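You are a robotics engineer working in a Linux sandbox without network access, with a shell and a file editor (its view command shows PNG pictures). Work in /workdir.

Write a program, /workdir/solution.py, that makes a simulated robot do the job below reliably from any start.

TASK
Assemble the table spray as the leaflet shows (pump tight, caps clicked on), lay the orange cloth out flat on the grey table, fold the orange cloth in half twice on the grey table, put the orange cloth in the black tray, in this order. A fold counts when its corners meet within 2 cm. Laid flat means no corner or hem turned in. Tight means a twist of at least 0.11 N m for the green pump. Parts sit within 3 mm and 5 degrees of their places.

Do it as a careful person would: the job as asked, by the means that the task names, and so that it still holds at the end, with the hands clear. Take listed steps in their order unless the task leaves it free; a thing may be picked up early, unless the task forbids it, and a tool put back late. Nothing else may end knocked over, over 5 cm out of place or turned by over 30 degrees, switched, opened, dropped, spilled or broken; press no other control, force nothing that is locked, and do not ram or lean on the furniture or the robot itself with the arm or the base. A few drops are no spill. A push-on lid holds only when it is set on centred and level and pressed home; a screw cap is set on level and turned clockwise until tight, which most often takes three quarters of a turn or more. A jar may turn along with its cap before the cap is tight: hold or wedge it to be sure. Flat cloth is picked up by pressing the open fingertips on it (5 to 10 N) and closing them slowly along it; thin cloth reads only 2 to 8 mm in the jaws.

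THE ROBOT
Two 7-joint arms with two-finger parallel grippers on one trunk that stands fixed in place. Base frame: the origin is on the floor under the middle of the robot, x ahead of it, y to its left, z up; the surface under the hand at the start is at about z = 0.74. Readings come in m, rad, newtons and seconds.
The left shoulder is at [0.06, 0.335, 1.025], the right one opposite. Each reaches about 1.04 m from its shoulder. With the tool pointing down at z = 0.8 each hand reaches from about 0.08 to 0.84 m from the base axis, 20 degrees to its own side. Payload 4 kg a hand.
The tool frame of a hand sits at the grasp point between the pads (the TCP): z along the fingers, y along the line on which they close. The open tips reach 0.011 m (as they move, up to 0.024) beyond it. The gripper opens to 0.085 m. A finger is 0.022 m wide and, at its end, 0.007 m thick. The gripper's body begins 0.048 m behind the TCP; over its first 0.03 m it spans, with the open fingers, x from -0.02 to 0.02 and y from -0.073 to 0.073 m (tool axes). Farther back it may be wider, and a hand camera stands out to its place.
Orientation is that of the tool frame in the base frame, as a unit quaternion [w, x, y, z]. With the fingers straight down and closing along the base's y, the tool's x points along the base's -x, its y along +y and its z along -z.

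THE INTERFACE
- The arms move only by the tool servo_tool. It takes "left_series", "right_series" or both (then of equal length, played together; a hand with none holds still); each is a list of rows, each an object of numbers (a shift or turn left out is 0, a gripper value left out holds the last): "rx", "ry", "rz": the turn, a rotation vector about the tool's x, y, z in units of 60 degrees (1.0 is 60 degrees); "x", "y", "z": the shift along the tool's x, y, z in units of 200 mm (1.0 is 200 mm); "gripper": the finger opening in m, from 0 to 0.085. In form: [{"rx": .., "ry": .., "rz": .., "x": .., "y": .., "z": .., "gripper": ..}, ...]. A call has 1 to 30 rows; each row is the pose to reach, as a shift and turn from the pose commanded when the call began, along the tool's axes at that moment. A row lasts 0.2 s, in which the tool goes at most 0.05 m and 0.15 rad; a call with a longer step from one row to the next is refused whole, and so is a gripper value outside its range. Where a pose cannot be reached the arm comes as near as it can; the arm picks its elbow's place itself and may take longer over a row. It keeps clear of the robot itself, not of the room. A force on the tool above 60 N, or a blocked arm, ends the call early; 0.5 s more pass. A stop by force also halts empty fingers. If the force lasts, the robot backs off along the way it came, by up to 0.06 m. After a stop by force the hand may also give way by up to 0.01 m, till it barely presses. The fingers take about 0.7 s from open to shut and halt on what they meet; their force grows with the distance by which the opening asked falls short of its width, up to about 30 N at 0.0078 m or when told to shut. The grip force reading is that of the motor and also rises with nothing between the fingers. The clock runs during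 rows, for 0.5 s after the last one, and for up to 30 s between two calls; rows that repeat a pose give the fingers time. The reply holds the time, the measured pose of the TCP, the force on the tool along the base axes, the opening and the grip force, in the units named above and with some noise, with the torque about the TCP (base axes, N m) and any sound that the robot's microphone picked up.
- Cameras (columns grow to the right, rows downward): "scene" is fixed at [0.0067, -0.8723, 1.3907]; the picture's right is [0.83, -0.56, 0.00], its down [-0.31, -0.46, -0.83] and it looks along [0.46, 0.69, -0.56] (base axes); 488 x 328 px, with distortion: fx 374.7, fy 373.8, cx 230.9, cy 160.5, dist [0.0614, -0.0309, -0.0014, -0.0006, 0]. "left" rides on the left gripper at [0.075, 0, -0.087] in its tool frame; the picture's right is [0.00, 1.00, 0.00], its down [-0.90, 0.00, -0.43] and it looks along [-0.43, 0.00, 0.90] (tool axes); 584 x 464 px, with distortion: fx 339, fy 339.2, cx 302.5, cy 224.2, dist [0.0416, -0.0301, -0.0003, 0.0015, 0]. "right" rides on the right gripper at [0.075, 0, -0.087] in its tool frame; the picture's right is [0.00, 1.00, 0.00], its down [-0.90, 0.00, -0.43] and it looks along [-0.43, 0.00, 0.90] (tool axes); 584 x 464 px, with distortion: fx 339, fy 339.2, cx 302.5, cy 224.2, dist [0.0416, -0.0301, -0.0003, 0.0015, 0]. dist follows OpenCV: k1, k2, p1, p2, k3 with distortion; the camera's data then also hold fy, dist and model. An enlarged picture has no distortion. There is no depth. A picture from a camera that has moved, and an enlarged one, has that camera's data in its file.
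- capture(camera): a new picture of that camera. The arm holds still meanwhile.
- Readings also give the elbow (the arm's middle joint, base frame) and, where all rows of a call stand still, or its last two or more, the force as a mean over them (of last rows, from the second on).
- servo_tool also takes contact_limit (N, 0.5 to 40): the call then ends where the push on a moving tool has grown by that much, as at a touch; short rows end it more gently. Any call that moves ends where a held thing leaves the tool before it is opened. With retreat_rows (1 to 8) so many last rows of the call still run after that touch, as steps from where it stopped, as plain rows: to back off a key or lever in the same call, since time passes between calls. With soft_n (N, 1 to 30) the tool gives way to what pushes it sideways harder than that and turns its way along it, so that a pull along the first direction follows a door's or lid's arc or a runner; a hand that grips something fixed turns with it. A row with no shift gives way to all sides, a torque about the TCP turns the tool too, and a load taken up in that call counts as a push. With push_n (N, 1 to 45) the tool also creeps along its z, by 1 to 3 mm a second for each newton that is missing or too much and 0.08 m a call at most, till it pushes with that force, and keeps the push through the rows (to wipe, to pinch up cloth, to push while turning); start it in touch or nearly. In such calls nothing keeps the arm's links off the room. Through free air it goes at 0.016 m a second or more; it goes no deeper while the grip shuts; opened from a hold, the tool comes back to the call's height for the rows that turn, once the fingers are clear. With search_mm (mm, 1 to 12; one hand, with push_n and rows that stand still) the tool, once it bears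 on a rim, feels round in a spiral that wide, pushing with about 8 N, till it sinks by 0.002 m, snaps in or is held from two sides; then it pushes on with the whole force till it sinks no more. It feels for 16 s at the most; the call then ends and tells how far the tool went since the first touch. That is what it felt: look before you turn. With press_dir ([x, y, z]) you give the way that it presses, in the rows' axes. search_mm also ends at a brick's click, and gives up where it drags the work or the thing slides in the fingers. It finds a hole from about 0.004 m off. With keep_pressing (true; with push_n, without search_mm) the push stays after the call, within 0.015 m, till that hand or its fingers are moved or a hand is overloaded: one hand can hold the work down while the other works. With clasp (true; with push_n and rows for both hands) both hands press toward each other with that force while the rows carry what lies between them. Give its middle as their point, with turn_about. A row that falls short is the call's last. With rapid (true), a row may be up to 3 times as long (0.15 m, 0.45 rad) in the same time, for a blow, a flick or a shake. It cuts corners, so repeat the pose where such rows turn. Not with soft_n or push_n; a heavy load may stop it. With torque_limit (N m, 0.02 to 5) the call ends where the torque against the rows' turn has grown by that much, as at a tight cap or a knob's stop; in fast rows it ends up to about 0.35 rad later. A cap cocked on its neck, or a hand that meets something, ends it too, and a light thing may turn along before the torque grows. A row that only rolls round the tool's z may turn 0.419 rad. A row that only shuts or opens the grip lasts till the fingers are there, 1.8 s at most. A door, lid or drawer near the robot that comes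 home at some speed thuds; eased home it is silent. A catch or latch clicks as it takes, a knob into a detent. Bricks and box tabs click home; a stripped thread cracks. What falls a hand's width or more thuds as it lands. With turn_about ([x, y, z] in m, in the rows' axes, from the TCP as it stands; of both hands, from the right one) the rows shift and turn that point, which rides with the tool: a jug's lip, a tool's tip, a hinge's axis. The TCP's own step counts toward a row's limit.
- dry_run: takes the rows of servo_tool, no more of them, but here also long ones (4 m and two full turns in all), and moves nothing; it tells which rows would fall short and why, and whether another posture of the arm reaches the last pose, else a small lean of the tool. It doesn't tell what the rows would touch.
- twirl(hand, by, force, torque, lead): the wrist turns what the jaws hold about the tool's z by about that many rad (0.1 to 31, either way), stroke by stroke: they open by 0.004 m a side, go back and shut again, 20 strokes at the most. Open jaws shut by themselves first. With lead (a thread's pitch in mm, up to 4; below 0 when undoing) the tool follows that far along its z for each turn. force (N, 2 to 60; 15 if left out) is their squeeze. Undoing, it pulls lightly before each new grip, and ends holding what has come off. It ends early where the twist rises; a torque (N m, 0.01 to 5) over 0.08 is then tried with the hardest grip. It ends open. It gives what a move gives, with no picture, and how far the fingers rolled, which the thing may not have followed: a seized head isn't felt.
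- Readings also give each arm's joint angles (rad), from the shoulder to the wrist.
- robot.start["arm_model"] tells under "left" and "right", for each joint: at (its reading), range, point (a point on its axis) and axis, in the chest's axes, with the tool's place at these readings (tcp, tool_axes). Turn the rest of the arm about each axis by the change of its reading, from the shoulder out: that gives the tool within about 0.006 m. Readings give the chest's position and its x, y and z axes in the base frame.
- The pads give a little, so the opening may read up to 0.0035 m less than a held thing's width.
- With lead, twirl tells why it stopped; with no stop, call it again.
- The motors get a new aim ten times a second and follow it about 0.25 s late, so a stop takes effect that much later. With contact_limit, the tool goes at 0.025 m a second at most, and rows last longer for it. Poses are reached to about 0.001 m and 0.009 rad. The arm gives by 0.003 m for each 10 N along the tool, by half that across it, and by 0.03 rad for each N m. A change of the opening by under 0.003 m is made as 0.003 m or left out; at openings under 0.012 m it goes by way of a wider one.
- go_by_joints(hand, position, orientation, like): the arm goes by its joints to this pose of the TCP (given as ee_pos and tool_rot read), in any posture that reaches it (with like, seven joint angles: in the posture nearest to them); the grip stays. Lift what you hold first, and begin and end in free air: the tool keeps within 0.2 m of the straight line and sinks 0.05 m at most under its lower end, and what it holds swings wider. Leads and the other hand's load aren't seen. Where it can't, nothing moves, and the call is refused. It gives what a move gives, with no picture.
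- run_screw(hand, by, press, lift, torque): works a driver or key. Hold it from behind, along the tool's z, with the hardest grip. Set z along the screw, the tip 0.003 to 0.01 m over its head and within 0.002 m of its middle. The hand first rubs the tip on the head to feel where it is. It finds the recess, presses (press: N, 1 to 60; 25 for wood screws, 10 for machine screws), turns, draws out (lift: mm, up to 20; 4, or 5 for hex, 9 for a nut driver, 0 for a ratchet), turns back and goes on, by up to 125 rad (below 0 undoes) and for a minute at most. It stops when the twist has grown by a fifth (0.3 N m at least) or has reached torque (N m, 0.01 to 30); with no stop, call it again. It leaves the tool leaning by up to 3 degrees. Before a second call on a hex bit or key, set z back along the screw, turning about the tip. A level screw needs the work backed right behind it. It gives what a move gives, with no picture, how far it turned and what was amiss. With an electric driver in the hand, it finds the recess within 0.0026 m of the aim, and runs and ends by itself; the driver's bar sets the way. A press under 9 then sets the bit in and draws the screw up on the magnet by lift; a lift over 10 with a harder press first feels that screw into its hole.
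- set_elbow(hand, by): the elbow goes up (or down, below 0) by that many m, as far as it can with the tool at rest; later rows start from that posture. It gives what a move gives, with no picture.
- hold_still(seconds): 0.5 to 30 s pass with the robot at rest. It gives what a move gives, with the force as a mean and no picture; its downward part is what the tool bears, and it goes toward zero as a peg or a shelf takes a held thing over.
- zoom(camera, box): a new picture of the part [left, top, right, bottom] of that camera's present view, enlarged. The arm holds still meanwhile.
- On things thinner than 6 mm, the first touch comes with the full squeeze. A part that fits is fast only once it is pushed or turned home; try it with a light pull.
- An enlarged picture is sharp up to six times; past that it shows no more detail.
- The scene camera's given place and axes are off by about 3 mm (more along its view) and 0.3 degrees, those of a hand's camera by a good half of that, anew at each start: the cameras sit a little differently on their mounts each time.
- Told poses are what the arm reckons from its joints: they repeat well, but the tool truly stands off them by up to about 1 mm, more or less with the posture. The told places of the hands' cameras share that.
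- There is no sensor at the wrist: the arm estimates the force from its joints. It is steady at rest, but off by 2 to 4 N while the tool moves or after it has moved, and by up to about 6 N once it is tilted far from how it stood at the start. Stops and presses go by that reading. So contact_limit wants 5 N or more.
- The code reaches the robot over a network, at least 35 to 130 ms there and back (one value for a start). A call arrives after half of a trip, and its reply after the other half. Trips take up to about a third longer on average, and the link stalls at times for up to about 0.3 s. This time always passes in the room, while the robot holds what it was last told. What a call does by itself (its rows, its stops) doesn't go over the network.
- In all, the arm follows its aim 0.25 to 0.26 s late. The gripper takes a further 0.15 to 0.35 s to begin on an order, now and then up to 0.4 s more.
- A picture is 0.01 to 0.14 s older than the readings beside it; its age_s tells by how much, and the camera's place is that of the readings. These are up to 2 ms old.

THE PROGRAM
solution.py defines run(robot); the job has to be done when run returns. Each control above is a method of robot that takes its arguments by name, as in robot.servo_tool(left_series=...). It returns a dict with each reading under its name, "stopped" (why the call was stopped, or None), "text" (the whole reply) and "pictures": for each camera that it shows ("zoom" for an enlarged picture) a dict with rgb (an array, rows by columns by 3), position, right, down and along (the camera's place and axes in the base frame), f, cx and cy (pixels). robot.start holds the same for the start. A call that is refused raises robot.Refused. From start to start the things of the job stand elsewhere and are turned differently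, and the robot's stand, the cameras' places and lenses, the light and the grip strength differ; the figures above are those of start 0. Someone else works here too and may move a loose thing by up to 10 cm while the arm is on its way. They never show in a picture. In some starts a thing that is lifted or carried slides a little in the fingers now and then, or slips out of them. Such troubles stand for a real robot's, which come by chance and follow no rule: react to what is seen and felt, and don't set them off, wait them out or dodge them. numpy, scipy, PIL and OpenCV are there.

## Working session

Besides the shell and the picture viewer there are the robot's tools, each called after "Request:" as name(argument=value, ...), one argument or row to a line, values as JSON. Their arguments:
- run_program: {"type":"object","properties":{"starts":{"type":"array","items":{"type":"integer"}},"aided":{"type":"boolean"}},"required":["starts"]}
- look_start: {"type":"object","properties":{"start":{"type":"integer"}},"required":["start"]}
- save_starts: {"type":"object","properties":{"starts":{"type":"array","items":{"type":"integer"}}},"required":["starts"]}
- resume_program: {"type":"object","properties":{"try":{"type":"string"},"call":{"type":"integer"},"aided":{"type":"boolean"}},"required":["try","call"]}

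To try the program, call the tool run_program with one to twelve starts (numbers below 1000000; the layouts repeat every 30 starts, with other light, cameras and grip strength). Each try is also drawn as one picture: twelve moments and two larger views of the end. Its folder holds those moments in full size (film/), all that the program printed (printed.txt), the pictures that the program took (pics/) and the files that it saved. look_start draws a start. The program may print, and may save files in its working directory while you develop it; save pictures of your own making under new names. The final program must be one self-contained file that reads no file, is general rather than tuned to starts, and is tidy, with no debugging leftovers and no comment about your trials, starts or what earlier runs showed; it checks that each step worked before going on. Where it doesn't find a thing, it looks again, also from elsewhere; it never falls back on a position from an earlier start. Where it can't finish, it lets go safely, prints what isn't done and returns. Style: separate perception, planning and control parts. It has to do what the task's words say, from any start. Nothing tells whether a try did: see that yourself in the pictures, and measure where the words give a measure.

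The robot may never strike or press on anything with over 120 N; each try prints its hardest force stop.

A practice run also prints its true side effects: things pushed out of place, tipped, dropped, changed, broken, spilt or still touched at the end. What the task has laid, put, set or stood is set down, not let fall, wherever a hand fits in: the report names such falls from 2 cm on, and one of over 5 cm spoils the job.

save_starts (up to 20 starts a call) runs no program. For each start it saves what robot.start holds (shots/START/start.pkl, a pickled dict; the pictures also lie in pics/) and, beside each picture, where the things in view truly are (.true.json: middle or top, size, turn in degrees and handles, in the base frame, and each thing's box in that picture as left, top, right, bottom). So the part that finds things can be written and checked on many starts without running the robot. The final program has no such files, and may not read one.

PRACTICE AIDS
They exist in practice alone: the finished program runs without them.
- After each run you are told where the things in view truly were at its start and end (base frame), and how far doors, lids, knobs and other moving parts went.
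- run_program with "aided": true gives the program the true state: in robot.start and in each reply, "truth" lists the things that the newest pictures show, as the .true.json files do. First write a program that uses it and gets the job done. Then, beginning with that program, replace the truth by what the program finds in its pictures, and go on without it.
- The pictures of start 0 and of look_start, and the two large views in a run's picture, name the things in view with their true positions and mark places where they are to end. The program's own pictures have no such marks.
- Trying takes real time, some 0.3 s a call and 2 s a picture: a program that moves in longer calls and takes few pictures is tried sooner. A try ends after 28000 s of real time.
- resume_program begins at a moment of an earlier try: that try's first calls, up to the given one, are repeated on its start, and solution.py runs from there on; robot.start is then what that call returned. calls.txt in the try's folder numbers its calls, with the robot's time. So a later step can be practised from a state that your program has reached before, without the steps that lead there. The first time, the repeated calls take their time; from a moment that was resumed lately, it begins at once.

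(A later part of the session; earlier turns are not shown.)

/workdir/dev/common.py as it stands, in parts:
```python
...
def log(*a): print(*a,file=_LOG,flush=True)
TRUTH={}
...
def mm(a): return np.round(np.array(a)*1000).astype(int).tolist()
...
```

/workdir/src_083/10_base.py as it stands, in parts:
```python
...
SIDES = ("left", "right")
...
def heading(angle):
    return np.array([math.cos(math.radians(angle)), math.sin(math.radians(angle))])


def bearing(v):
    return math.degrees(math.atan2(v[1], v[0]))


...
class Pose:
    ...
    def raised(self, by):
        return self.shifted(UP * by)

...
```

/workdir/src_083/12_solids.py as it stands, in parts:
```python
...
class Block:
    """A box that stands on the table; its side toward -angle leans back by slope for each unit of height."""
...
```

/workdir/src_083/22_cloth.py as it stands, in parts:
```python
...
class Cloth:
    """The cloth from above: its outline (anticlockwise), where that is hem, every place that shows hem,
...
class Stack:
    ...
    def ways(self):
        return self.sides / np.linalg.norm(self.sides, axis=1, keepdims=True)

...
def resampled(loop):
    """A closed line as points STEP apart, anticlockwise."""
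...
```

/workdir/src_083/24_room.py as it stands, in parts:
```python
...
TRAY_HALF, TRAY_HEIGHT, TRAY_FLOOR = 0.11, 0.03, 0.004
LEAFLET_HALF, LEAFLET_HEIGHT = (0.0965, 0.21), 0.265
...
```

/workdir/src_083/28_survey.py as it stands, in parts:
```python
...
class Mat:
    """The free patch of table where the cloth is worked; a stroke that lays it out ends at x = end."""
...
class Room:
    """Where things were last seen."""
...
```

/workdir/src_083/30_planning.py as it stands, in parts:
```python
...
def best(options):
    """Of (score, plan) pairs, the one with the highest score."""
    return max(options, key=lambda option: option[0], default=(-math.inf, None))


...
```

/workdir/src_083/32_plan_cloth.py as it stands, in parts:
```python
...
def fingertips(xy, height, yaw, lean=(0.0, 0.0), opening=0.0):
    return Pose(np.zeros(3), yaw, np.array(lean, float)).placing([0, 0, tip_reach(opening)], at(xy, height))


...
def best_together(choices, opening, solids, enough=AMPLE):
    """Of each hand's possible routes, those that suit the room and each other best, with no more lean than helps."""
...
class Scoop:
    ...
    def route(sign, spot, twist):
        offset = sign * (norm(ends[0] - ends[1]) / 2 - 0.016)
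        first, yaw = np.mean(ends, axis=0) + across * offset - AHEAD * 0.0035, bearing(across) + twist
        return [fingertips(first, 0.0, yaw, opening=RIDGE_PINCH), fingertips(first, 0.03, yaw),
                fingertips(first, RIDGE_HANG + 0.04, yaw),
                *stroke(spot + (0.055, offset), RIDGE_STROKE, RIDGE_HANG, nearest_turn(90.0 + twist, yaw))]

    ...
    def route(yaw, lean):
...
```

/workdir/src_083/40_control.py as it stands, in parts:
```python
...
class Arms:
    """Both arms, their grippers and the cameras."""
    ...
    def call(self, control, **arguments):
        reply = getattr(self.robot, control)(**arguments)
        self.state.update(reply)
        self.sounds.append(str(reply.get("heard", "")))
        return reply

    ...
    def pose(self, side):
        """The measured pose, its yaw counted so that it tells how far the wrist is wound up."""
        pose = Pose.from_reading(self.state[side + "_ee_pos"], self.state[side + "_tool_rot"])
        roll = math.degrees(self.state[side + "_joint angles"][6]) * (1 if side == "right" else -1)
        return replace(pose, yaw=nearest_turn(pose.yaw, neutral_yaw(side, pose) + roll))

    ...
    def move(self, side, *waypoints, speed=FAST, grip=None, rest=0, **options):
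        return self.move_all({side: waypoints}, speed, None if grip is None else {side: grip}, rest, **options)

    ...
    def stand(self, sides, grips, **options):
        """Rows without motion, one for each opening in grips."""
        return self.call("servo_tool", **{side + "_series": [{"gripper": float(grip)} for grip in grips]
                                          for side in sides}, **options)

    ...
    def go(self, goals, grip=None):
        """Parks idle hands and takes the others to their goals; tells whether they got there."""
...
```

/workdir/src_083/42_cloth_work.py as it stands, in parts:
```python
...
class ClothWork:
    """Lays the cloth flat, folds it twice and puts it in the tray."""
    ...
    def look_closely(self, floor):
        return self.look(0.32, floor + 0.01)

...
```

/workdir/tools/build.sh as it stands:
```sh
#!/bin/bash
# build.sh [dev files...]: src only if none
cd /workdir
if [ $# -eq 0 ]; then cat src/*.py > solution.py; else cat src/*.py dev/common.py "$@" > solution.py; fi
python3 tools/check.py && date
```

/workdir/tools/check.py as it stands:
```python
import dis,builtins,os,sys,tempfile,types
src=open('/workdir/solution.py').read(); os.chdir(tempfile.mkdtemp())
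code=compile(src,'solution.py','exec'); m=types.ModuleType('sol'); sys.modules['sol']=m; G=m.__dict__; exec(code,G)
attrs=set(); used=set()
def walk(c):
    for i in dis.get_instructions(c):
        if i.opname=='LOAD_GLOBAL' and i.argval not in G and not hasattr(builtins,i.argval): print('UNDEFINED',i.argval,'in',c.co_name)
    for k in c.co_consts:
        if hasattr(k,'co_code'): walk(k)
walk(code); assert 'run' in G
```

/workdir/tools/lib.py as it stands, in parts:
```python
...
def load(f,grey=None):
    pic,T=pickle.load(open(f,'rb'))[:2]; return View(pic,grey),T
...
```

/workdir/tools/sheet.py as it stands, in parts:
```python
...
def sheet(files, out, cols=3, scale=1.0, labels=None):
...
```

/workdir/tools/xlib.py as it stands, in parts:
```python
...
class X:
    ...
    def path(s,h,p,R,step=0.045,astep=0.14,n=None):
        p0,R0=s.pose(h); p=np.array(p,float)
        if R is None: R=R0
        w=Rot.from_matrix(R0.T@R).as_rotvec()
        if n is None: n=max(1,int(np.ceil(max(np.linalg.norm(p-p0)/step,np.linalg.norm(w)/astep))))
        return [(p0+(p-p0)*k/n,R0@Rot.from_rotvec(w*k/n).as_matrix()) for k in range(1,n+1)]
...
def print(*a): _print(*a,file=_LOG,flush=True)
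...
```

View /workdir/runs/083_start274/film.png

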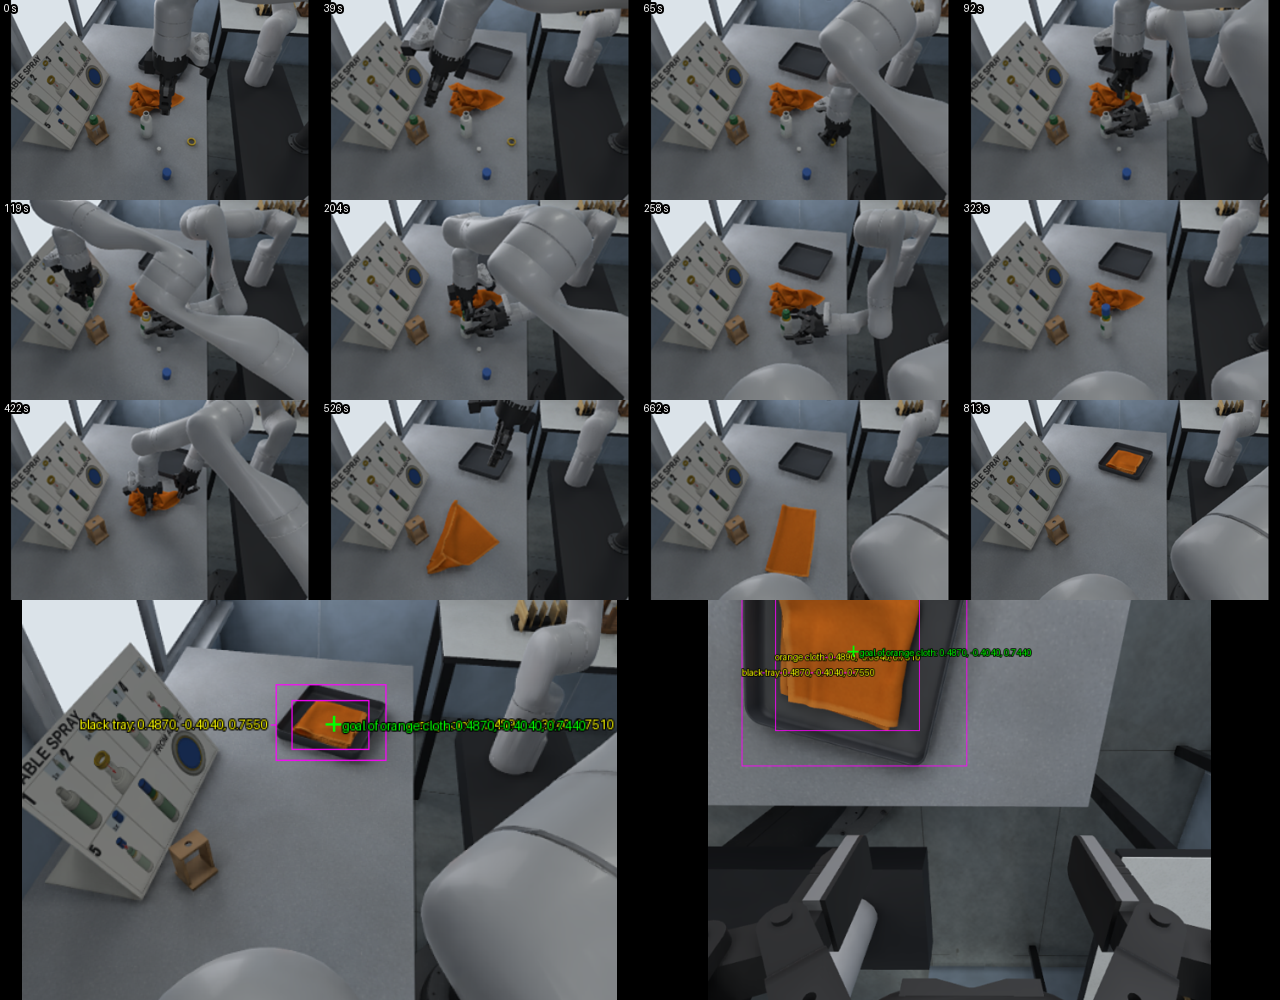

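View /workdir/runs/083_start277/film.png

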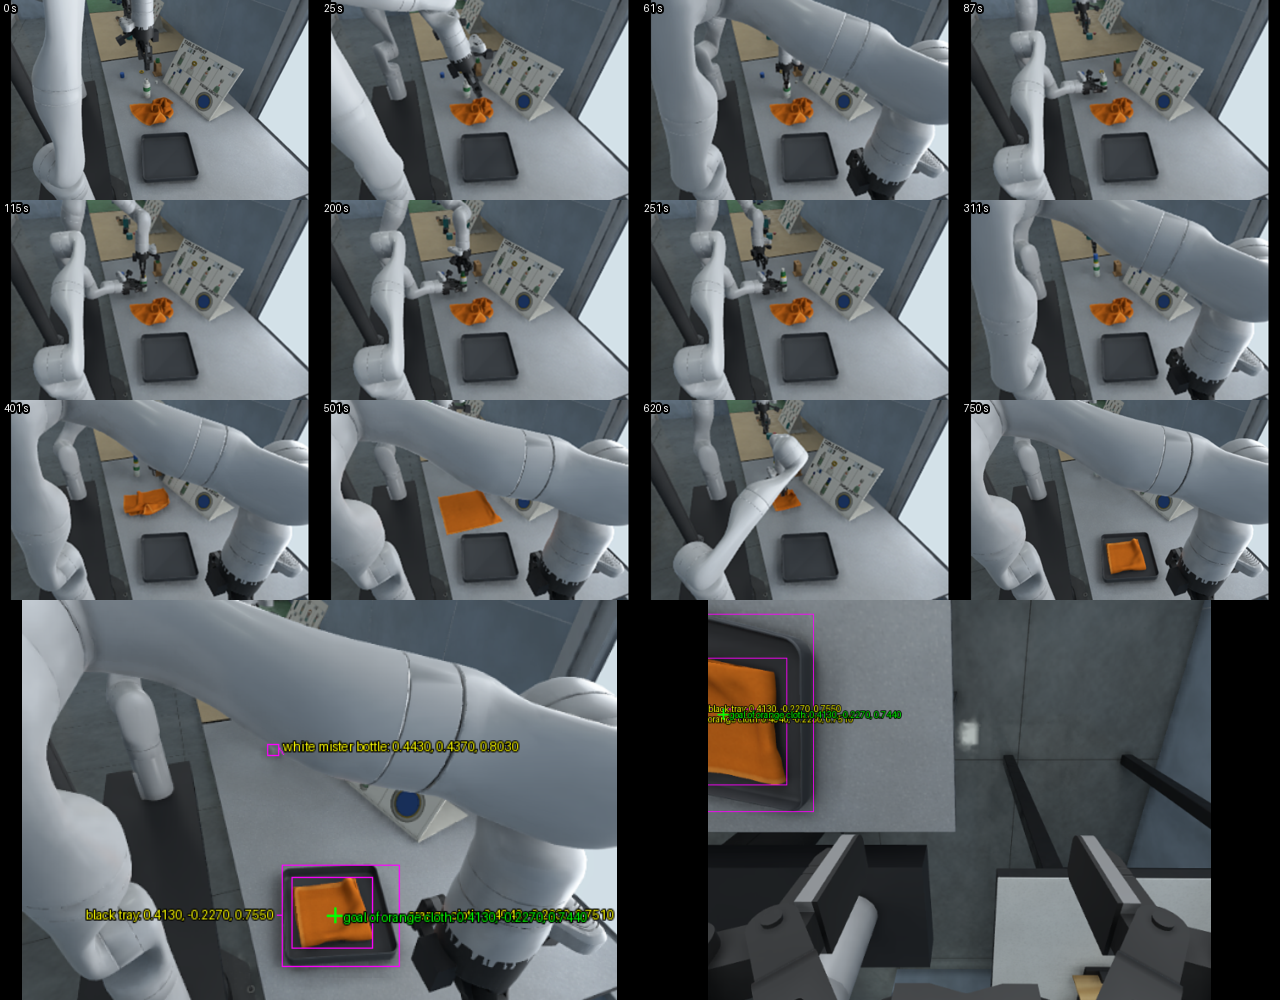

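```bash
cd /workdir && cat tools/lib.py tools/t81.py tools/sheet.py; ls runs/083_start274/pics | grep png | tr '\n' ' '
```

```text
import glob,pickle,sys,os
for _f in sorted(glob.glob('/workdir/src/*.py')):
    exec(compile(open(_f).read(),_f,'exec'))
sys.path.insert(0,'/workdir/tools')
from sheet import sheet
np.set_printoptions(precision=4,suppress=True,linewidth=200)
def load(f,grey=None):
    pic,T=pickle.load(open(f,'rb'))[:2]; return View(pic,grey),T
def show(v): return np.clip(v.rgb[...,::-1]*150,0,255).astype(np.uint8).copy()
def ortho(v,img,c,half,res=0.001,h=0.004):
    g=np.arange(-half,half,res); P=np.stack(np.meshgrid(c[0]-g,c[1]-g,indexing='ij'),-1); P=on_table(P,h)
    if img.ndim==3: return np.nan_to_num(np.stack([v.sample(img[...,k],P) for k in range(3)],-1))
    return np.nan_to_num(v.sample(img,P))
def tag(f): return f.split('runs/')[-1].replace('_start','s')[:-4]
if os.path.exists('/workdir/v/a.png'): os.remove('/workdir/v/a.png')
def pic(run,name,grey=None):
    import json
    d=glob.glob(f'/workdir/runs/{run}')[0]+'/pics/'
    def raw(n):
        j=json.load(open(d+n+'.json')); j['rgb']=cv2.imread(d+n+'.png')[...,::-1].copy(); return j
    side=name.split('_')[1]
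    if side=='zoom':
        k=int(name.split('_')[0])-1; prev=os.path.basename((glob.glob(d+'%03d_*.png'%k)+glob.glob(d+'%03d_*.png'%(k-1))+glob.glob(d+'%03d_*.png'%(k-2)))[0])[:-4]
        v=pic(run,prev); return View(raw(name),v.grey,colour_cast(raw('000_'+prev.split('_')[1])))
    return View(raw(name),grey,colour_cast(raw('000_'+side)))
exec(open('/workdir/tools/lib.py').read())
import json
for R in sys.argv[1:]:
  for d in sorted(glob.glob('/workdir/runs/'+R)):
    r=os.path.basename(d)
    fs=sorted((os.path.basename(f)[:-4] for f in glob.glob(d+'/pics/*_zoom.png')),key=lambda n:int(n.split('_')[0]))
    out=[]
    for n in fs:
        j=json.load(open(d+'/pics/'+n+'.json'))
        h=j['position'][2]-TABLE_Z
        if j['along'][2]>-0.95: continue
        try: v=pic(r,n)
        except Exception as e: continue
        c=find_cloth(v,0.004 if h>0.42 else 0.01)
        if c is None or not c.whole: continue
        k=n.split('_')[0]
        try:
            co=c.quadrangle()[0]; s=np.sort(side_lengths(co))
            if lies_flat(c): t='FLAT'
            elif 0.12<s[0] and s[1]<0.175 and 0.27<s[2] and c.area>0.038:
                e,o,_=side_toward(co,-AHEAD)
                t=('HALF' if lies_halved(c) else 'half!')+'(%d %d s%d r%d)'%(s[0]*1000,s[1]*1000,len(c.seams),np.count_nonzero((e-c.ripples)@o<0.055))
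            elif h<0.4:
                st=as_stack(c,-LEFTWARD,np.zeros(2)); t='Q(none)' if st is None else 'Q(%d%s)'%(st.spread*1000,'' if st.smooth else ' rough')
            else: t='%d'%(c.area/0.087*100)
        except Exception as e: t='err'
        out.append(t if t.isdigit() else k+':'+t)
    print(r,' '.join(out)); print()
import sys, numpy as np, cv2
def sheet(files, out, cols=3, scale=1.0, labels=None):
    ims=[cv2.imread(f) if isinstance(f,str) else f for f in files]
    ims=[cv2.resize(i,None,fx=scale,fy=scale,interpolation=cv2.INTER_AREA if scale<1 else cv2.INTER_CUBIC) for i in ims]
    h=max(i.shape[0] for i in ims); w=max(i.shape[1] for i in ims)
    rows=(len(ims)+cols-1)//cols
    S=np.zeros((rows*h,cols*w,3),np.uint8)
    for k,i in enumerate(ims):
        r,c=divmod(k,cols); S[r*h:r*h+i.shape[0],c*w:c*w+i.shape[1]]=i
        lab=labels[k] if labels else (files[k].replace('/pics','')[-28:] if isinstance(files[k],str) else str(k))
        cv2.putText(S,lab,(c*w+3,r*h+14),0,0.45,(0,255,255),1)
    cv2.imwrite(out,S)
if __name__=='__main__':
    sheet(sys.argv[4:],sys.argv[1],int(sys.argv[2]),float(sys.argv[3]))
000_left.png 000_right.png 000_scene.png 002_left.png 003_right.png 005_left.png 006_right.png 012_left.png 013_right.png 015_left.png 016_right.png 019_left.png 020_right.png 022_left.png 023_right.png 027_left.png 028_zoom.png 031_left.png 032_zoom.png 035_left.png 036_zoom.png 038_left.png 048_left.png 049_zoom.png 054_right.png 060_left.png 061_zoom.png 071_right.png 073_left.png 074_zoom.png 076_left.png 086_left.png 087_zoom.png 101_right.png 110_left.png 111_zoom.png 113_left.png 122_left.png 123_zoom.png 126_right.png 131_left.png 132_zoom.png 142_left.png 144_left.png 145_zoom.png 147_left.png 156_left.png 157_zoom.png 167_right.png 174_left.png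 175_zoom.png 177_left.png 190_left.png 191_zoom.png 194_right.png 195_zoom.png 199_left.png 200_zoom.png 202_left.png 203_zoom.png 206_right.png 207_zoom.png 210_right.png 211_zoom.png 213_right.png 214_zoom.png 233_left.png 234_zoom.png 246_left.png 247_zoom.png 263_left.png 264_zoom.png 280_left.png 281_zoom.png 296_left.png 297_zoom.png 310_left.png 311_zoom.png 326_left.png 327_zoom.png 330_right.png 343_right.png 345_right.png 346_zoom.png 367_right.png 368_zoom.png 382_right.png 383_zoom.png 
```

```bash
cd /workdir && cat > tools/t86.py <<'EOF'
exec(open('/workdir/tools/lib.py').read())
import json
R=sys.argv[1]
ims=[];labs=[]
for d in sorted(glob.glob('/workdir/runs/'+R)):
    fs=sorted((os.path.basename(f)[:-4] for f in glob.glob(d+'/pics/*_zoom.png')),key=lambda n:int(n.split('_')[0]))
    ims.append(cv2.resize(cv2.imread(d+'/pics/'+fs[-1]+'.png'),(440,400))); labs.append(d[-3:]+' '+fs[-1])
sheet(ims,'/workdir/v/a.png',4,1.0,labs)
EOF
python tools/t86.py '083_*'; python tools/sheet.py v/b.png 3 0.9 runs/083_start274/pics/{281,297,311}_zoom.png runs/083_start274/pics/{327,346,368}_zoom.png
```

```text
(no output)
```

View /workdir/v/a.png

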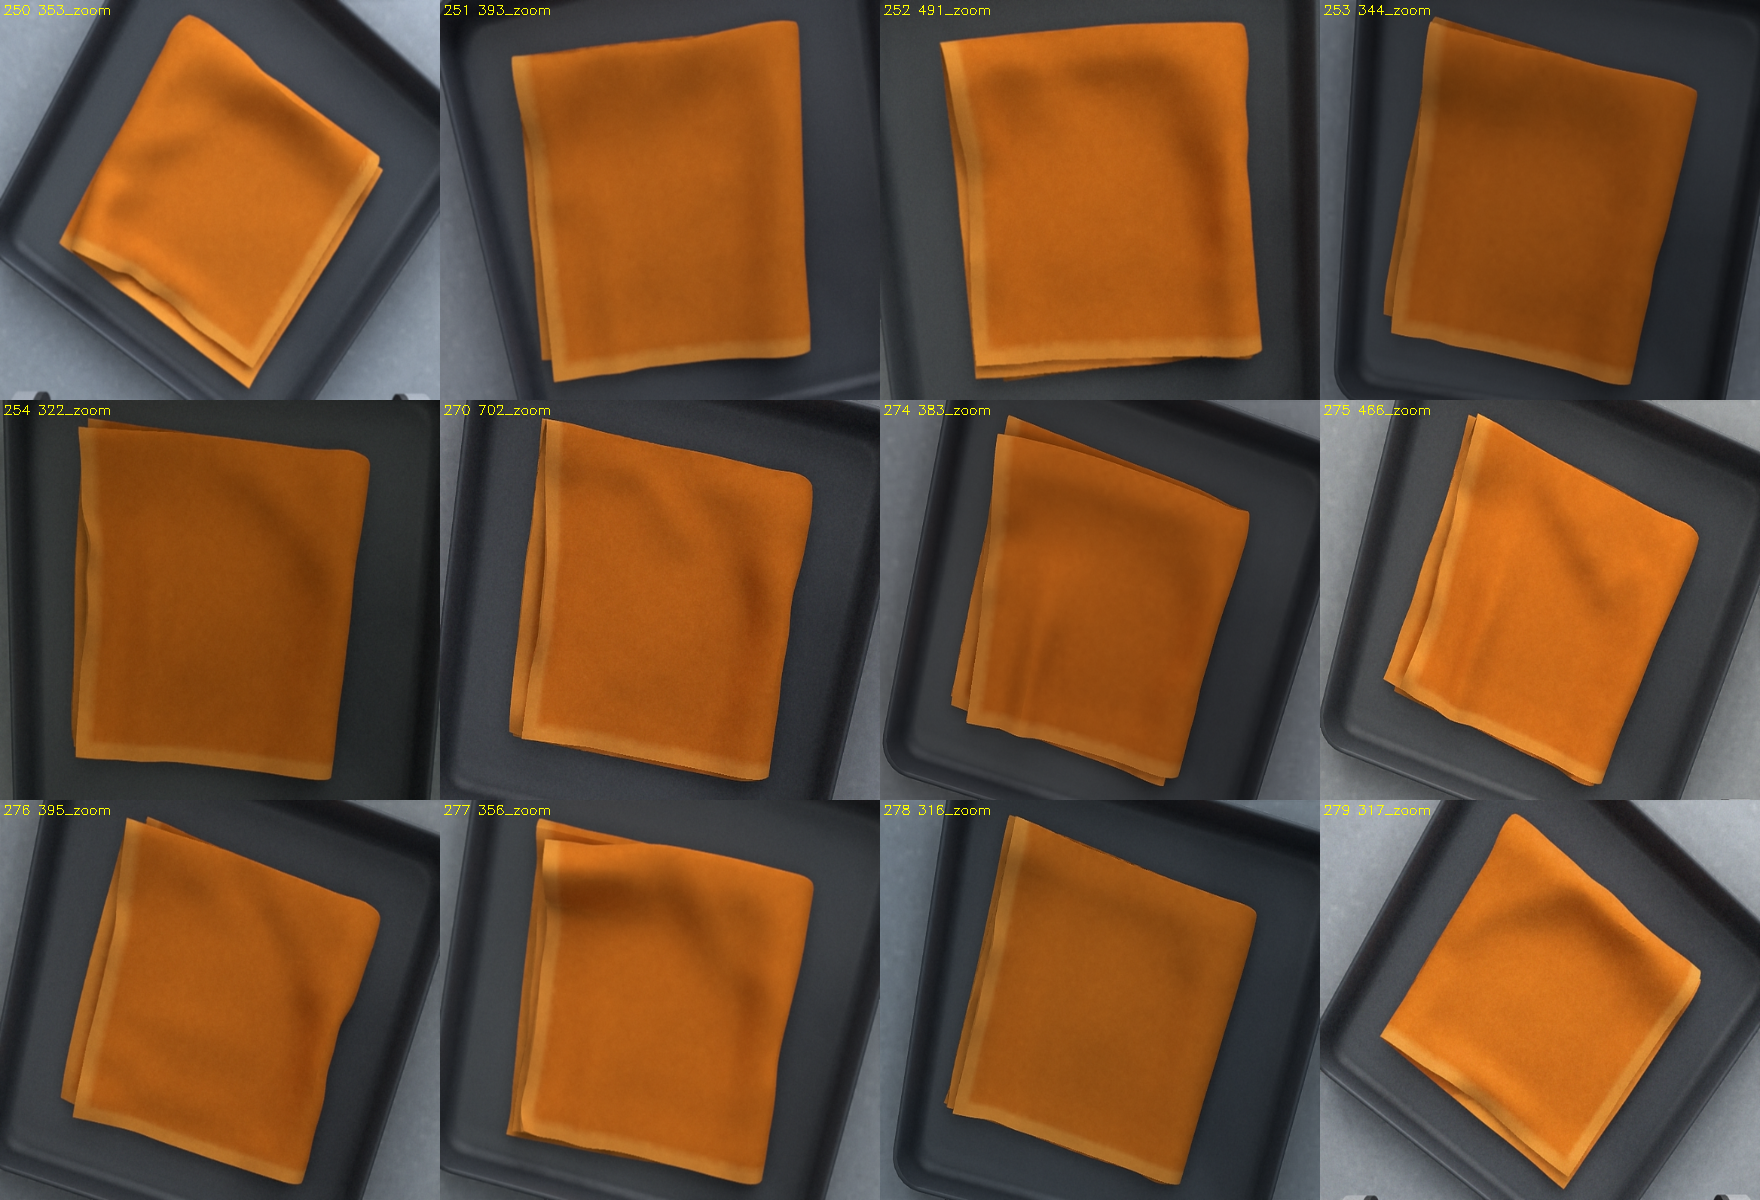

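View /workdir/v/b.png

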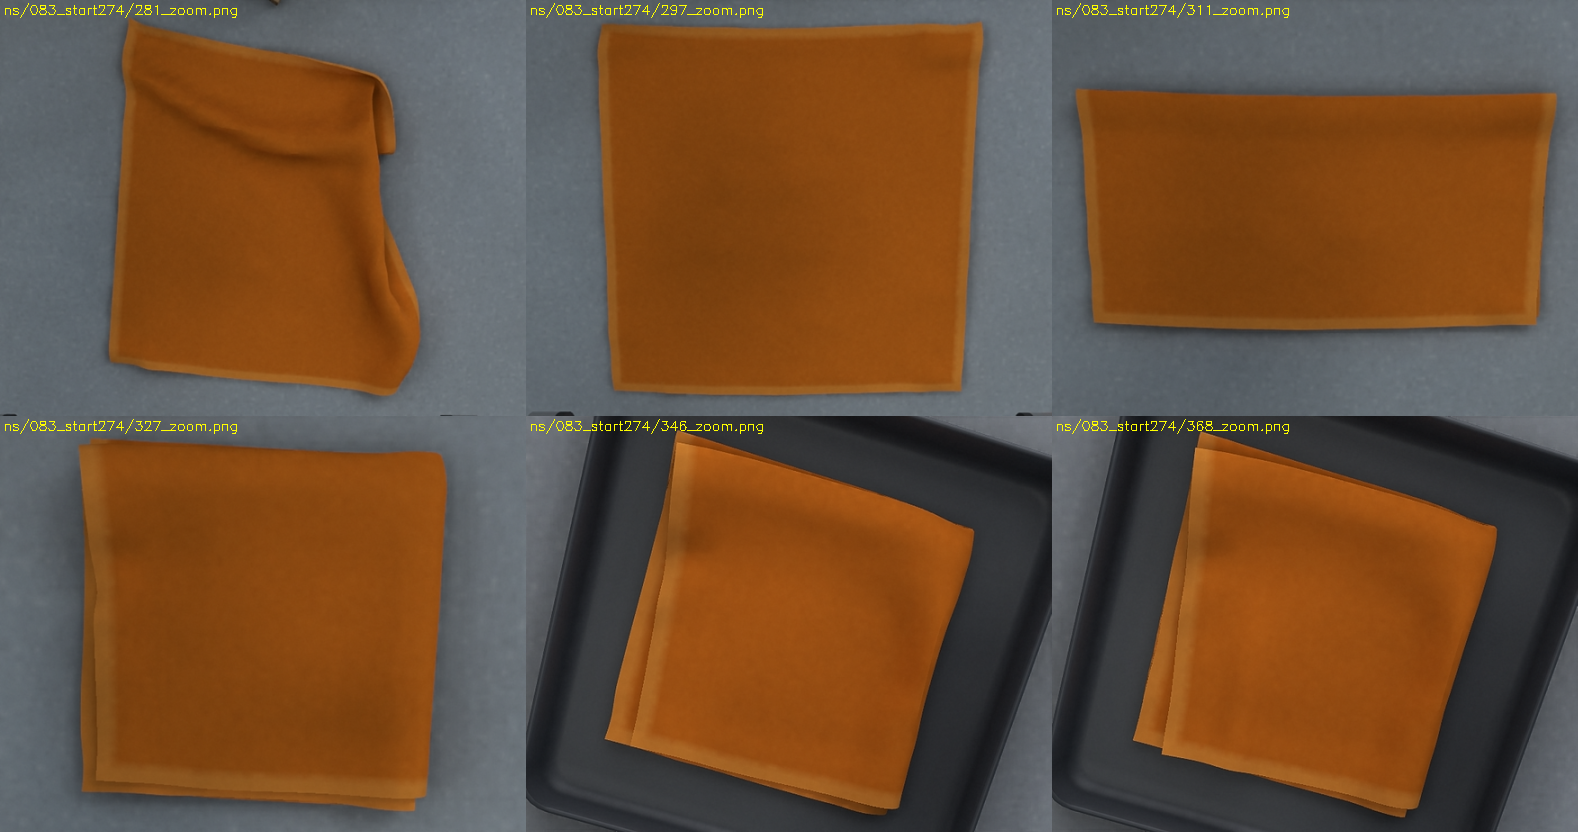

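```bash
cd /workdir && cat > tools/t87.py <<'EOF'
exec(open('/workdir/tools/lib.py').read())
import json
ims=[];labs=[]
for R in sys.argv[1:]:
  for d in sorted(glob.glob('/workdir/runs/'+R)):
    fs=sorted((os.path.basename(f)[:-4] for f in glob.glob(d+'/pics/*_right.png')),key=lambda n:int(n.split('_')[0]))
    low=[n for n in fs if json.load(open(d+'/pics/'+n+'.json'))['position'][2]<0.93]
    for n in low[-3:]:
        im=cv2.imread(d+'/pics/'+n+'.png'); ims.append(cv2.resize(im[:340,170:430],(195,255))); labs.append(d[-3:]+' '+n[:3])
sheet(ims,'/workdir/v/a.png',9,1.0,labs)
EOF
python tools/t87.py '083_*'; grep -n "twirl" runs/083_start274/calls.txt | cut -c1-300
```

```text
77:77 191.8 s twirl
78:78 203.8 s twirl
```

View /workdir/v/a.png

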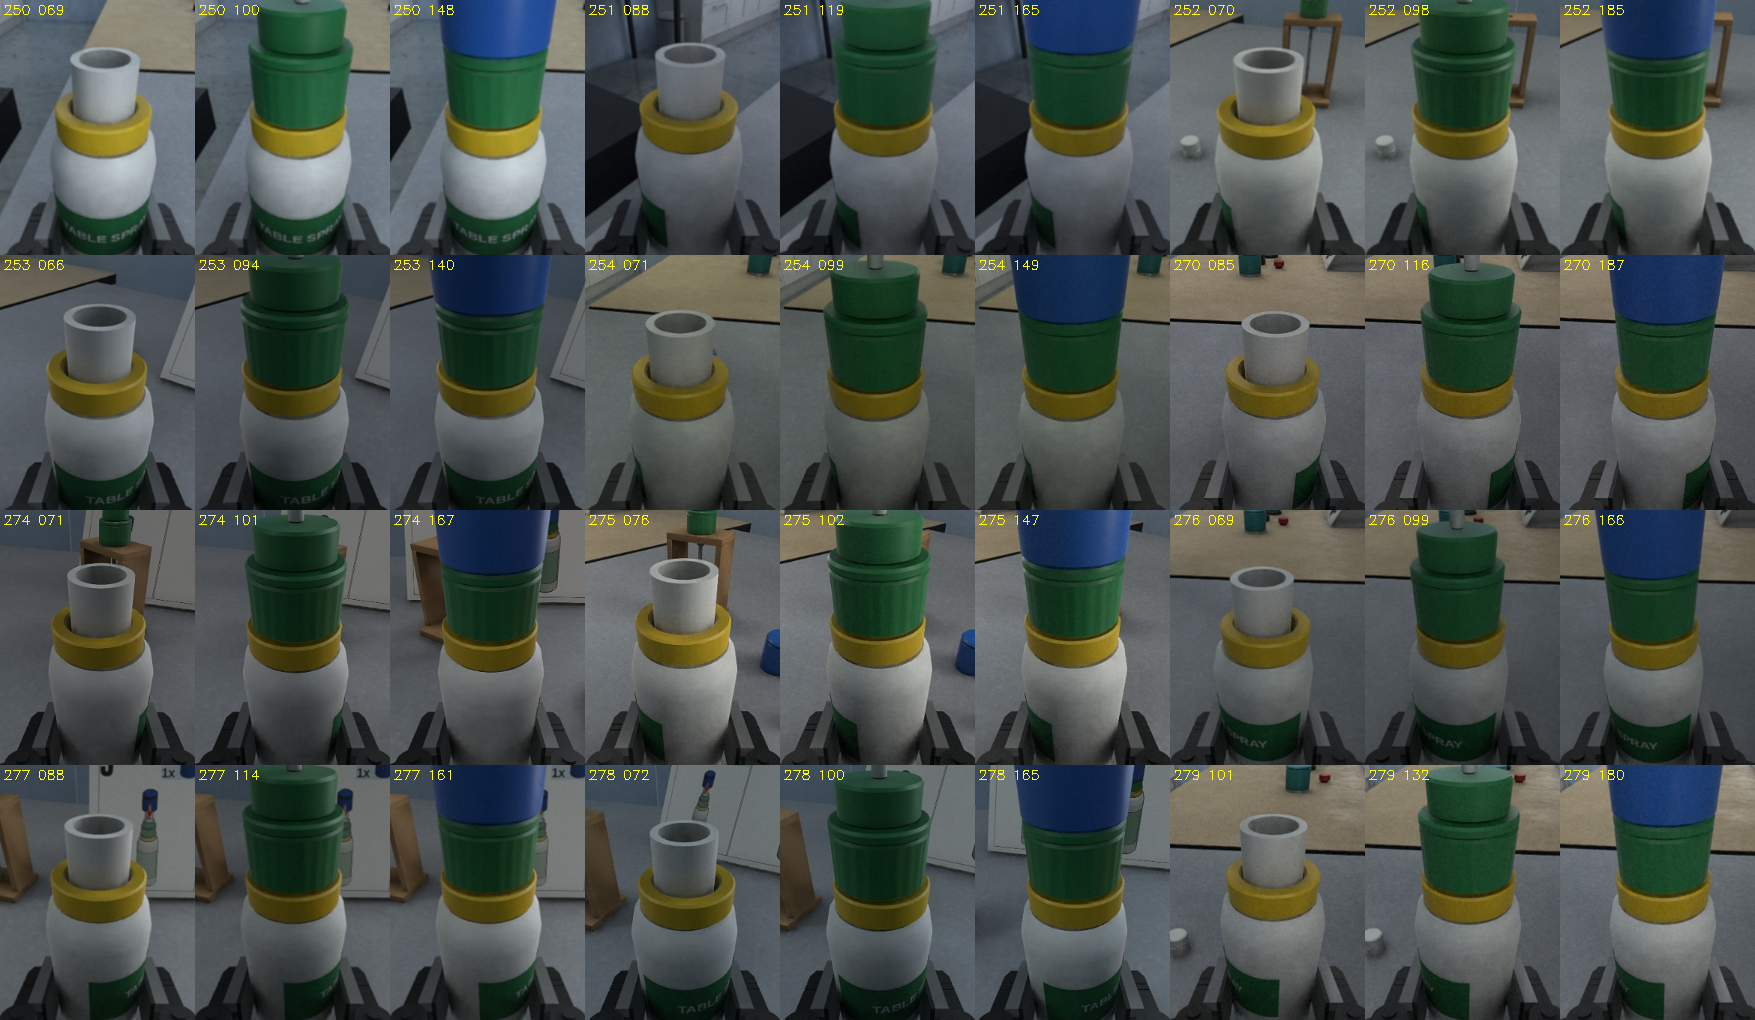

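```bash
cd /workdir && for s in 254 277 252 274; do tail -4 runs/083_start$s/calls.txt; done; cat src/40_control.py; sed -n 1,60p src/32_plan_cloth.py
```

```text
281 623.5 s servo_tool
282 623.5 s capture
283 623.6 s zoom
284 626.5 s servo_tool
311 746.2 s servo_tool
312 746.2 s capture
313 746.3 s zoom
314 749.7 s servo_tool
438 1155.5 s servo_tool
439 1155.7 s capture
440 1155.8 s zoom
441 1159.1 s servo_tool
338 811.2 s servo_tool
339 811.3 s capture
340 811.5 s zoom
341 813.4 s servo_tool
# ======================================================================================
# Control
# ======================================================================================

MAX_ROWS = 30
FAST, GENTLE, SLOW = 0.045, 0.025, 0.008          # metres a row
TURN_STEP = 7.5                                   # degrees a row
EASY_POSTURE = [-0.5, 0.35, 0.0, 1.55, 0.0, 1.3, 0.3]   # of a parked arm: every joint far from its stops


class Arms:
    """Both arms, their grippers and the cameras."""

    def __init__(self, robot):
        self.robot = robot
        self.state = dict(robot.start)
        self.sounds = []
        self.busy = set()                         # hands that hold something down and must stay
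        self.casts = {side: colour_cast(robot.start["pictures"][side]) for side in SIDES}
        self.squints = dict.fromkeys(SIDES, (0.0, 0.0))   # of each camera: how far off its told axis it looks (rad)

    def call(self, control, **arguments):
        reply = getattr(self.robot, control)(**arguments)
        self.state.update(reply)
        self.sounds.append(str(reply.get("heard", "")))
        return reply

    # ---- readings

    def pose(self, side):
        """The measured pose, its yaw counted so that it tells how far the wrist is wound up."""
        pose = Pose.from_reading(self.state[side + "_ee_pos"], self.state[side + "_tool_rot"])
        roll = math.degrees(self.state[side + "_joint angles"][6]) * (1 if side == "right" else -1)
        return replace(pose, yaw=nearest_turn(pose.yaw, neutral_yaw(side, pose) + roll))

    def opening(self, side):
        return self.state[side + "_opening"]

    def force(self, side):
        return np.array(self.state[side + "_wrist_force"])

    # ---- motion

    def play(self, tracks, grips=None, **options):
        """Runs through a list of poses for each hand, one a row; grips holds an opening or one for each row."""
        count = len(next(iter(tracks.values())))
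        grips = {side: np.broadcast_to(grip, count) for side, grip in (grips or {}).items()}
        for first in range(0, count, MAX_ROWS):
            series = {}
            for side, track in tracks.items():
                rows = self._rows(self.pose(side), track[first:first + MAX_ROWS])
                for row, grip in zip(rows, grips[side][first:] if side in grips else ()):
                    row["gripper"] = float(grip)
                series[side + "_series"] = rows
            reply = self.call("servo_tool", **series, **options)
            if reply["stopped"] or any("out of reach" in key for key in reply):
                break
        return reply

    @staticmethod
    def _rows(origin, poses):
        """Rows from origin through the poses; a step that is too long is cut down to what a row allows."""
        back, rows = origin.axes.T, []
        shift, turn = np.zeros(3), Rotation.identity()
        for pose in poses:
            step = back @ (pose.p - origin.p) - shift
            twist = (turn.inv() * Rotation.from_matrix(back @ pose.axes)).as_rotvec()
            shift = shift + step * min(1.0, 0.049 / max(norm(step), 1e-9))
            turn = turn * Rotation.from_rotvec(twist * min(1.0, 0.147 / max(norm(twist), 1e-9)))
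            values = [*(shift / 0.2), *(turn.as_rotvec(degrees=True) / 60.0)]
            rows.append(dict(zip(("x", "y", "z", "rx", "ry", "rz"), map(float, values))))
        return rows

    def tracks(self, routes, speed, wound=False):
        """Poses, one a row, that take each hand through its waypoints, the hands in step."""
        last = {side: self.pose(side) for side in routes}
        tracks = {side: [] for side in routes}
        for waypoints in zip(*routes.values()):
            goals = dict(zip(routes, waypoints))
            if not wound:
                goals = {side: replace(goal, yaw=neutral_yaw(side, goal) + wrist_roll(side, goal))
                         for side, goal in goals.items()}
            rows = max(max(norm(goal.p - last[side].p) / speed,
                           math.hypot(goal.yaw - last[side].yaw, norm(goal.lean - last[side].lean)) / TURN_STEP)
                       for side, goal in goals.items())
            rows = math.ceil(rows) if rows > 0.1 else 0 if any(tracks.values()) else 1
            for side, goal in goals.items():
                tracks[side] += [last[side].toward(goal, (k + 1) / rows) for k in range(rows)]
            last = goals
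        return tracks

    def move_all(self, routes, speed=FAST, grips=None, rest=0, **options):
        tracks = self.tracks(routes, speed)
        return self.play({side: track + track[-1:] * rest for side, track in tracks.items()}, grips, **options)

    def move(self, side, *waypoints, speed=FAST, grip=None, rest=0, **options):
        return self.move_all({side: waypoints}, speed, None if grip is None else {side: grip}, rest, **options)

    def miss(self, side, goal):
        return norm(self.pose(side).p - goal.p)

    def reached(self, side, goal):
        return self.miss(side, goal) < 0.008 and norm(self.pose(side).axes - goal.axes) < 0.1

    def settle(self, side, goal, within=0.0004):
        """Corrects the last fraction of a millimetre."""
        for _ in range(3):
            if self.miss(side, goal) < within:
                break
            self.move(side, goal, speed=SLOW, rest=1)

    def stand(self, sides, grips, **options):
        """Rows without motion, one for each opening in grips."""
        return self.call("servo_tool", **{side + "_series": [{"gripper": float(grip)} for grip in grips]
                                          for side in sides}, **options)

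    def grip(self, side, opening):
        self.stand([side], [opening])
        return self.opening(side)

    # ---- travel

    def raise_elbow(self, side):
        if self.state[side + "_elbow"][2] < elbow_place(side, self.pose(side))[2] - 0.004:
            self.call("set_elbow", hand=side, by=0.3)

    def wound_up(self, side):
        joints = self.state[side + "_joint angles"]
        return max(map(abs, joints[:5:2])) > 2.0 or joints[5] < -0.1

    def unwind(self, side):
        """Parks the hand and brings its arm back to an easy posture."""
        rest = parked(side)
        self.travel({side: rest})
        x, y, z, w = map(float, Rotation.from_matrix(rest.axes).as_quat())
        try:
            self.call("go_by_joints", hand=side, position=rest.p.tolist(), orientation=[w, x, y, z], like=EASY_POSTURE)
        except self.robot.Refused as refusal:
            print(f"The {side} arm keeps its posture: {refusal}")

    def travel(self, goals, grip=None):
        """Moves by way of a height that clears what stands on the table. Two hands that go down together
        keep their elbows up, out of each other's way."""
        routes = {side: [overhead(side, self.pose(side), 0.5), overhead(side, self.pose(side)),
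                         overhead(side, goal), overhead(side, goal, 0.5), goal] for side, goal in goals.items()}
        grips = None if grip is None else dict.fromkeys(goals, grip)
        if len(goals) == 2 and min(goal.p[2] for goal in goals.values()) < TRAVEL_Z - 0.1:
            self.move_all({side: route[:3] for side, route in routes.items()}, grips=grips)
            for side in SIDES:
                self.raise_elbow(side)
            routes = {side: route[2:] for side, route in routes.items()}
        self.move_all(routes, grips=grips)

    def go(self, goals, grip=None):
        """Parks idle hands and takes the others to their goals; tells whether they got there."""
        free = [side for side in SIDES if side not in self.busy]
        for side in filter(self.wound_up, free):
            self.unwind(side)
        for side in free:
            if side not in goals and self.miss(side, parked(side)) > 0.02:
                self.travel({side: parked(side)})
        for last in (False, True):
            self.travel(goals, grip)
            short = [side for side, goal in goals.items() if not self.reached(side, goal)]
            if last or not short:
                return not short
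            for side in short:
                self.unwind(side)

    def withdraw(self):
        """Sets down what the hands may still hold, opens them and parks them."""
        try:
            for side in SIDES:
                if 0.0007 < self.opening(side) < 0.045 and self.state[side + "_finger_force"] > 10:
                    self.move(side, self.pose(side).at_z(TABLE_Z + 0.04), speed=SLOW, contact_limit=6)
                    self.grip(side, self.opening(side) + 0.03)
            self.travel({side: parked(side) for side in SIDES})
        except self.robot.Refused as refusal:
            print(f"The hands stay where they are: {refusal}")

    # ---- pictures

    def _view(self, side, picture, grey=None):
        x, y = np.multiply(self.squints[side], picture["f"])
        return View({**picture, "cx": picture["cx"] + x, "cy": picture["cy"] + y}, grey, self.casts[side])

    def capture(self, side):
        return self._view(side, self.call("capture", camera=side)["pictures"][side])

    def zoom(self, side, view, points, margin):
        """An enlarged picture of the part of the present view that holds the points."""
        reply = self.call("zoom", camera=side, box=view.box_round(points, margin))
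        return self._view(side, reply["pictures"]["zoom"], view.grey)



# ======================================================================================
# Planning: the cloth
# ======================================================================================

HEM_PINCH, RIDGE_PINCH, TOP_PINCH = 0.04, 0.055, 0.03     # the openings from which the pads close
ANY_CLOTH, ONE_LAYER, ALL_LAYERS = (0.0007, 0.03), (0.0007, 0.0055), (0.0032, 0.03)     # what the shut jaws then read
HOLD_SPAN = 0.272                                 # between two hands that hold the ends of an edge
LAY_STROKE, RIDGE_STROKE = 0.32, 0.184            # how far the hands go while they lay the cloth down
RIDGE_HANG = 0.125                                # the length of the halves below the fingertips that hold a ridge


@dataclass(frozen=True)
class Pinch:
    """Where the pads close on the cloth: square to the line along, which points to the other hand."""
    xy: np.ndarray
    along: np.ndarray

    @property
    def yaws(self):
        return bearing(self.along), bearing(self.along) + 180.0


def fingertips(xy, height, yaw, lean=(0.0, 0.0), opening=0.0):
    return Pose(np.zeros(3), yaw, np.array(lean, float)).placing([0, 0, tip_reach(opening)], at(xy, height))


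def stroke(end, length, hanging, yaw, tilt=np.zeros(2), lean=0.0):
    """Poses that lay a hanging cloth down, away from the robot: its hem just touches, and the rest follows it."""
    marks = ((length, hanging + 0.04, lean), (length, hanging + 0.02, lean), (length - 0.045, hanging - 0.016, lean),
             (0.028, 0.022, 0.0), (0.0, 0.012, 0.0))
    return [fingertips(end - AHEAD * back, height, yaw, tilt - AHEAD * lean) for back, height, lean in marks]


def lay_stroke(mat, y, yaw, tilt, hanging=0.27):
    return stroke(np.array([mat.end, y]), LAY_STROKE, hanging, yaw, tilt, 15.0)


def keeps_wound(side, first, last):
    """Whether the wrist can make the turn from one pose to the other without going round the other way."""
    return abs(wrist_roll(side, last) - wrist_roll(side, first) - (last.yaw - first.yaw)) < 120


def route_fitness(side, route, opening, solids):
    ways_up = [overhead(side, pose, 0.5) for pose in (route[0], route[-1])]
    margin = min([fitness(side, route, opening, solids)] + [clearance(pose, opening, solids) for pose in ways_up])
    return margin - (0.0 if keeps_wound(side, route[0], route[-1]) else 1.0)


def best_together(choices, opening, solids, enough=AMPLE):
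    """Of each hand's possible routes, those that suit the room and each other best, with no more lean than helps."""
    def rate(side, route):
        return min(route_fitness(side, route, opening, solids), enough) - 1e-4 * norm([route[0].lean, route[-1].lean])

    rated = {side: sorted(((rate(side, route), route) for route in routes), key=lambda option: -option[0])[:4]
             for side, routes in choices.items()}
    if len(rated) == 1:
        return best((score, {side: route}) for side, options in rated.items() for score, route in options)
    return best((min(a, b, pair_gap({"left": left, "right": right}, opening)), {"left": left, "right": right})
                for a, left in rated["left"] for b, right in rated["right"])
```

```bash
cd /workdir && cat > dev/p0.py <<'EOF'
def colour_cast(p): return np.ones(3)
def setup(robot):
    import glob
    st=dict(robot.start); st['pictures']={**dict.fromkeys(SIDES),**st.get('pictures',{})}; robot.start=st
    arms=Arms(robot); start=os.getcwd().split('start')[-1]
    for s in SIDES:
        f=sorted(glob.glob(f'/workdir/runs/083_start{start}/pics/000_{s}.png'))[0]
        px=cv2.blur(cv2.imread(f)[...,::-1].astype(np.float32),(5,5))[:224].reshape(-1,3)+1; arms.casts[s]=np.median(px/px.mean(1,keepdims=True),0)
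    arms.call('capture',camera='scene'); arms.call('capture',camera='right'); T=TRUTH
    t=T['cloth tray']; e=T['grey table']['top'][0]-0.34
    l=T.get('leaflet',dict(centre=[e+0.53,T['grey table']['top'][1]+0.05],yaw=-90)); r=Room(e,T["grey table"]["top"][1]+0.6,Block(np.array(l['centre'][:2]),l['yaw']+90,LEAFLET_HALF,0.265,0.57),Block(np.array(t['top'][:2]),t['yaw'],(0.11,0.11),0.03))
    c=np.array(T['orange cloth']['centre'])[:2]+0.07*np.array([(1,1),(-1,1),(-1,-1),(1,-1)])
    r.cloth=Cloth(resampled(np.vstack([np.linspace(a,b,30) for a,b in zip(c,np.roll(c,-1,0))])),None,None,None,None,True)
    r.stand=np.array([0.5,0.5]); r.mat=Mat(0.5,0.0); W=ClothWork(arms,r)
    W.spine=max((heading(r.tray.angle+k) for k in(0,90,180,270)),key=lambda w:-w[1])
    return arms,W
EOF
cat > dev/p1.py <<'EOF'
def run(robot):
  try:
    arms,W=setup(robot); floor=TRAY_FLOOR
    CTX.update(stage='st'); W.look_closely(floor)
    def pat(inset,opening,press,turn=90):
        stack=W.stack; spot=stack.top_corner+np.array(inset)@stack.ways
        m,r=best(best_together({s:[[fingertips(spot,floor+0.015,bearing(stack.ways[0])+turn+t,opening=opening)] for t in(0,180)]},opening,W.solids,0.01) for s in SIDES[::-1])
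        (side,route),=r.items(); log('RESULT pat',inset,opening,press,mm(m),side)
        if m<-0.004: return
        arms.go({side:route[0].raised(0.04)},opening); arms.move(side,route[0].raised(0.004),speed=0.012)
        arms.stand([side],[opening]*10,push_n=press); arms.move(side,arms.pose(side).raised(0.05),speed=0.012)
        W.look_closely(floor)
    pat((0.012,0.012),0.0,6.0); pat((0.035,0.03),0.0,6.0); pat((0.025,0.025),0.024,10.0); pat((0.05,0.012),0.0,6.0); pat((0.012,0.05),0.0,6.0)
  except Exception: log('FAILED',traceback.format_exc())
EOF
tools/build.sh dev/p0.py dev/p1.py; python - <<'EOF'
import json,glob
f=sorted(glob.glob('/workdir/shots/*/pics/*.true.json')+glob.glob('/workdir/shots/*/*.true.json'))[0]
print([t for t in json.load(open(f)) if 'orange' in t['name']][0].keys() if isinstance(json.load(open(f)),list) else json.load(open(f)).keys())
EOF
```

```text
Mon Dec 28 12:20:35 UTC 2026
dict_keys(['time_s', 'things'])
```

Request:
resume_program(
  try="083_start254",
  call=283,
  aided=true,
)

```text
start 254: the program ran to its end; ended at 681 s after 40 calls; force stops 0; side effects: none; picture: runs/084_start254/film.png
truly, at the start (base frame, m): white mister bottle middle [0.559, 0.239, 0.803], turned -135.0 degrees; yellow neck ring middle [0.537, 0.167, 0.744], turned 40.0 degrees; green pump middle [0.678, 0.253, 0.809], turned -119.0 degrees; spray button middle [0.395, 0.238, 0.748], turned -135.0 degrees; blue cover middle [0.535, 0.415, 0.756], turned 168.0 degrees; orange cloth middle [0.557, -0.037, 0.76], its own corners [[0.64, 0.013, 0.75], [0.617, -0.085, 0.741], [0.633, -0.063, 0.742], [0.411, -0.007, 0.754]], 24% lying open; grey table top [0.63, -0.01, 0.74], turned -90.0 degrees; cloth tray top [0.467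, -0.305, 0.744], turned -92.0 degrees; leaflet middle [0.773, -0.043, 0.873], turned -72.0 degrees; black tray middle [0.467, -0.305, 0.755], turned -92.0 degrees; pump stand middle [0.678, 0.253, 0.786], turned -119.0 degrees
truly, at the end (base frame, m): white mister bottle middle [0.545, 0.528, 0.803], turned -134.0 degrees; yellow neck ring middle [0.545, 0.528, 0.847], turned -19.0 degrees; green pump middle [0.545, 0.528, 0.829], turned -133.0 degrees; spray button middle [0.545, 0.528, 0.889], turned -134.0 degrees; blue cover middle [0.545, 0.528, 0.888], turned 138.0 degrees; orange cloth middle [0.474, -0.296, 0.75], its own corners [[0.412, -0.218, 0.745], [0.406, -0.223, 0.761], [0.409, -0.22, 0.75], [0.409, -0.22, 0.746]], 25% lying open; grey table top [0.63, -0.01, 0.74], turned -90.0 degrees; cloth tray top [0.467, -0.305, 0.744], turned -92.0 degrees; black tray middle [0.467, -0.305, 0.755], turned -92.0 degrees; leaflet middle [0.773, -0.043, 0.873], turned -72.0 degrees
```

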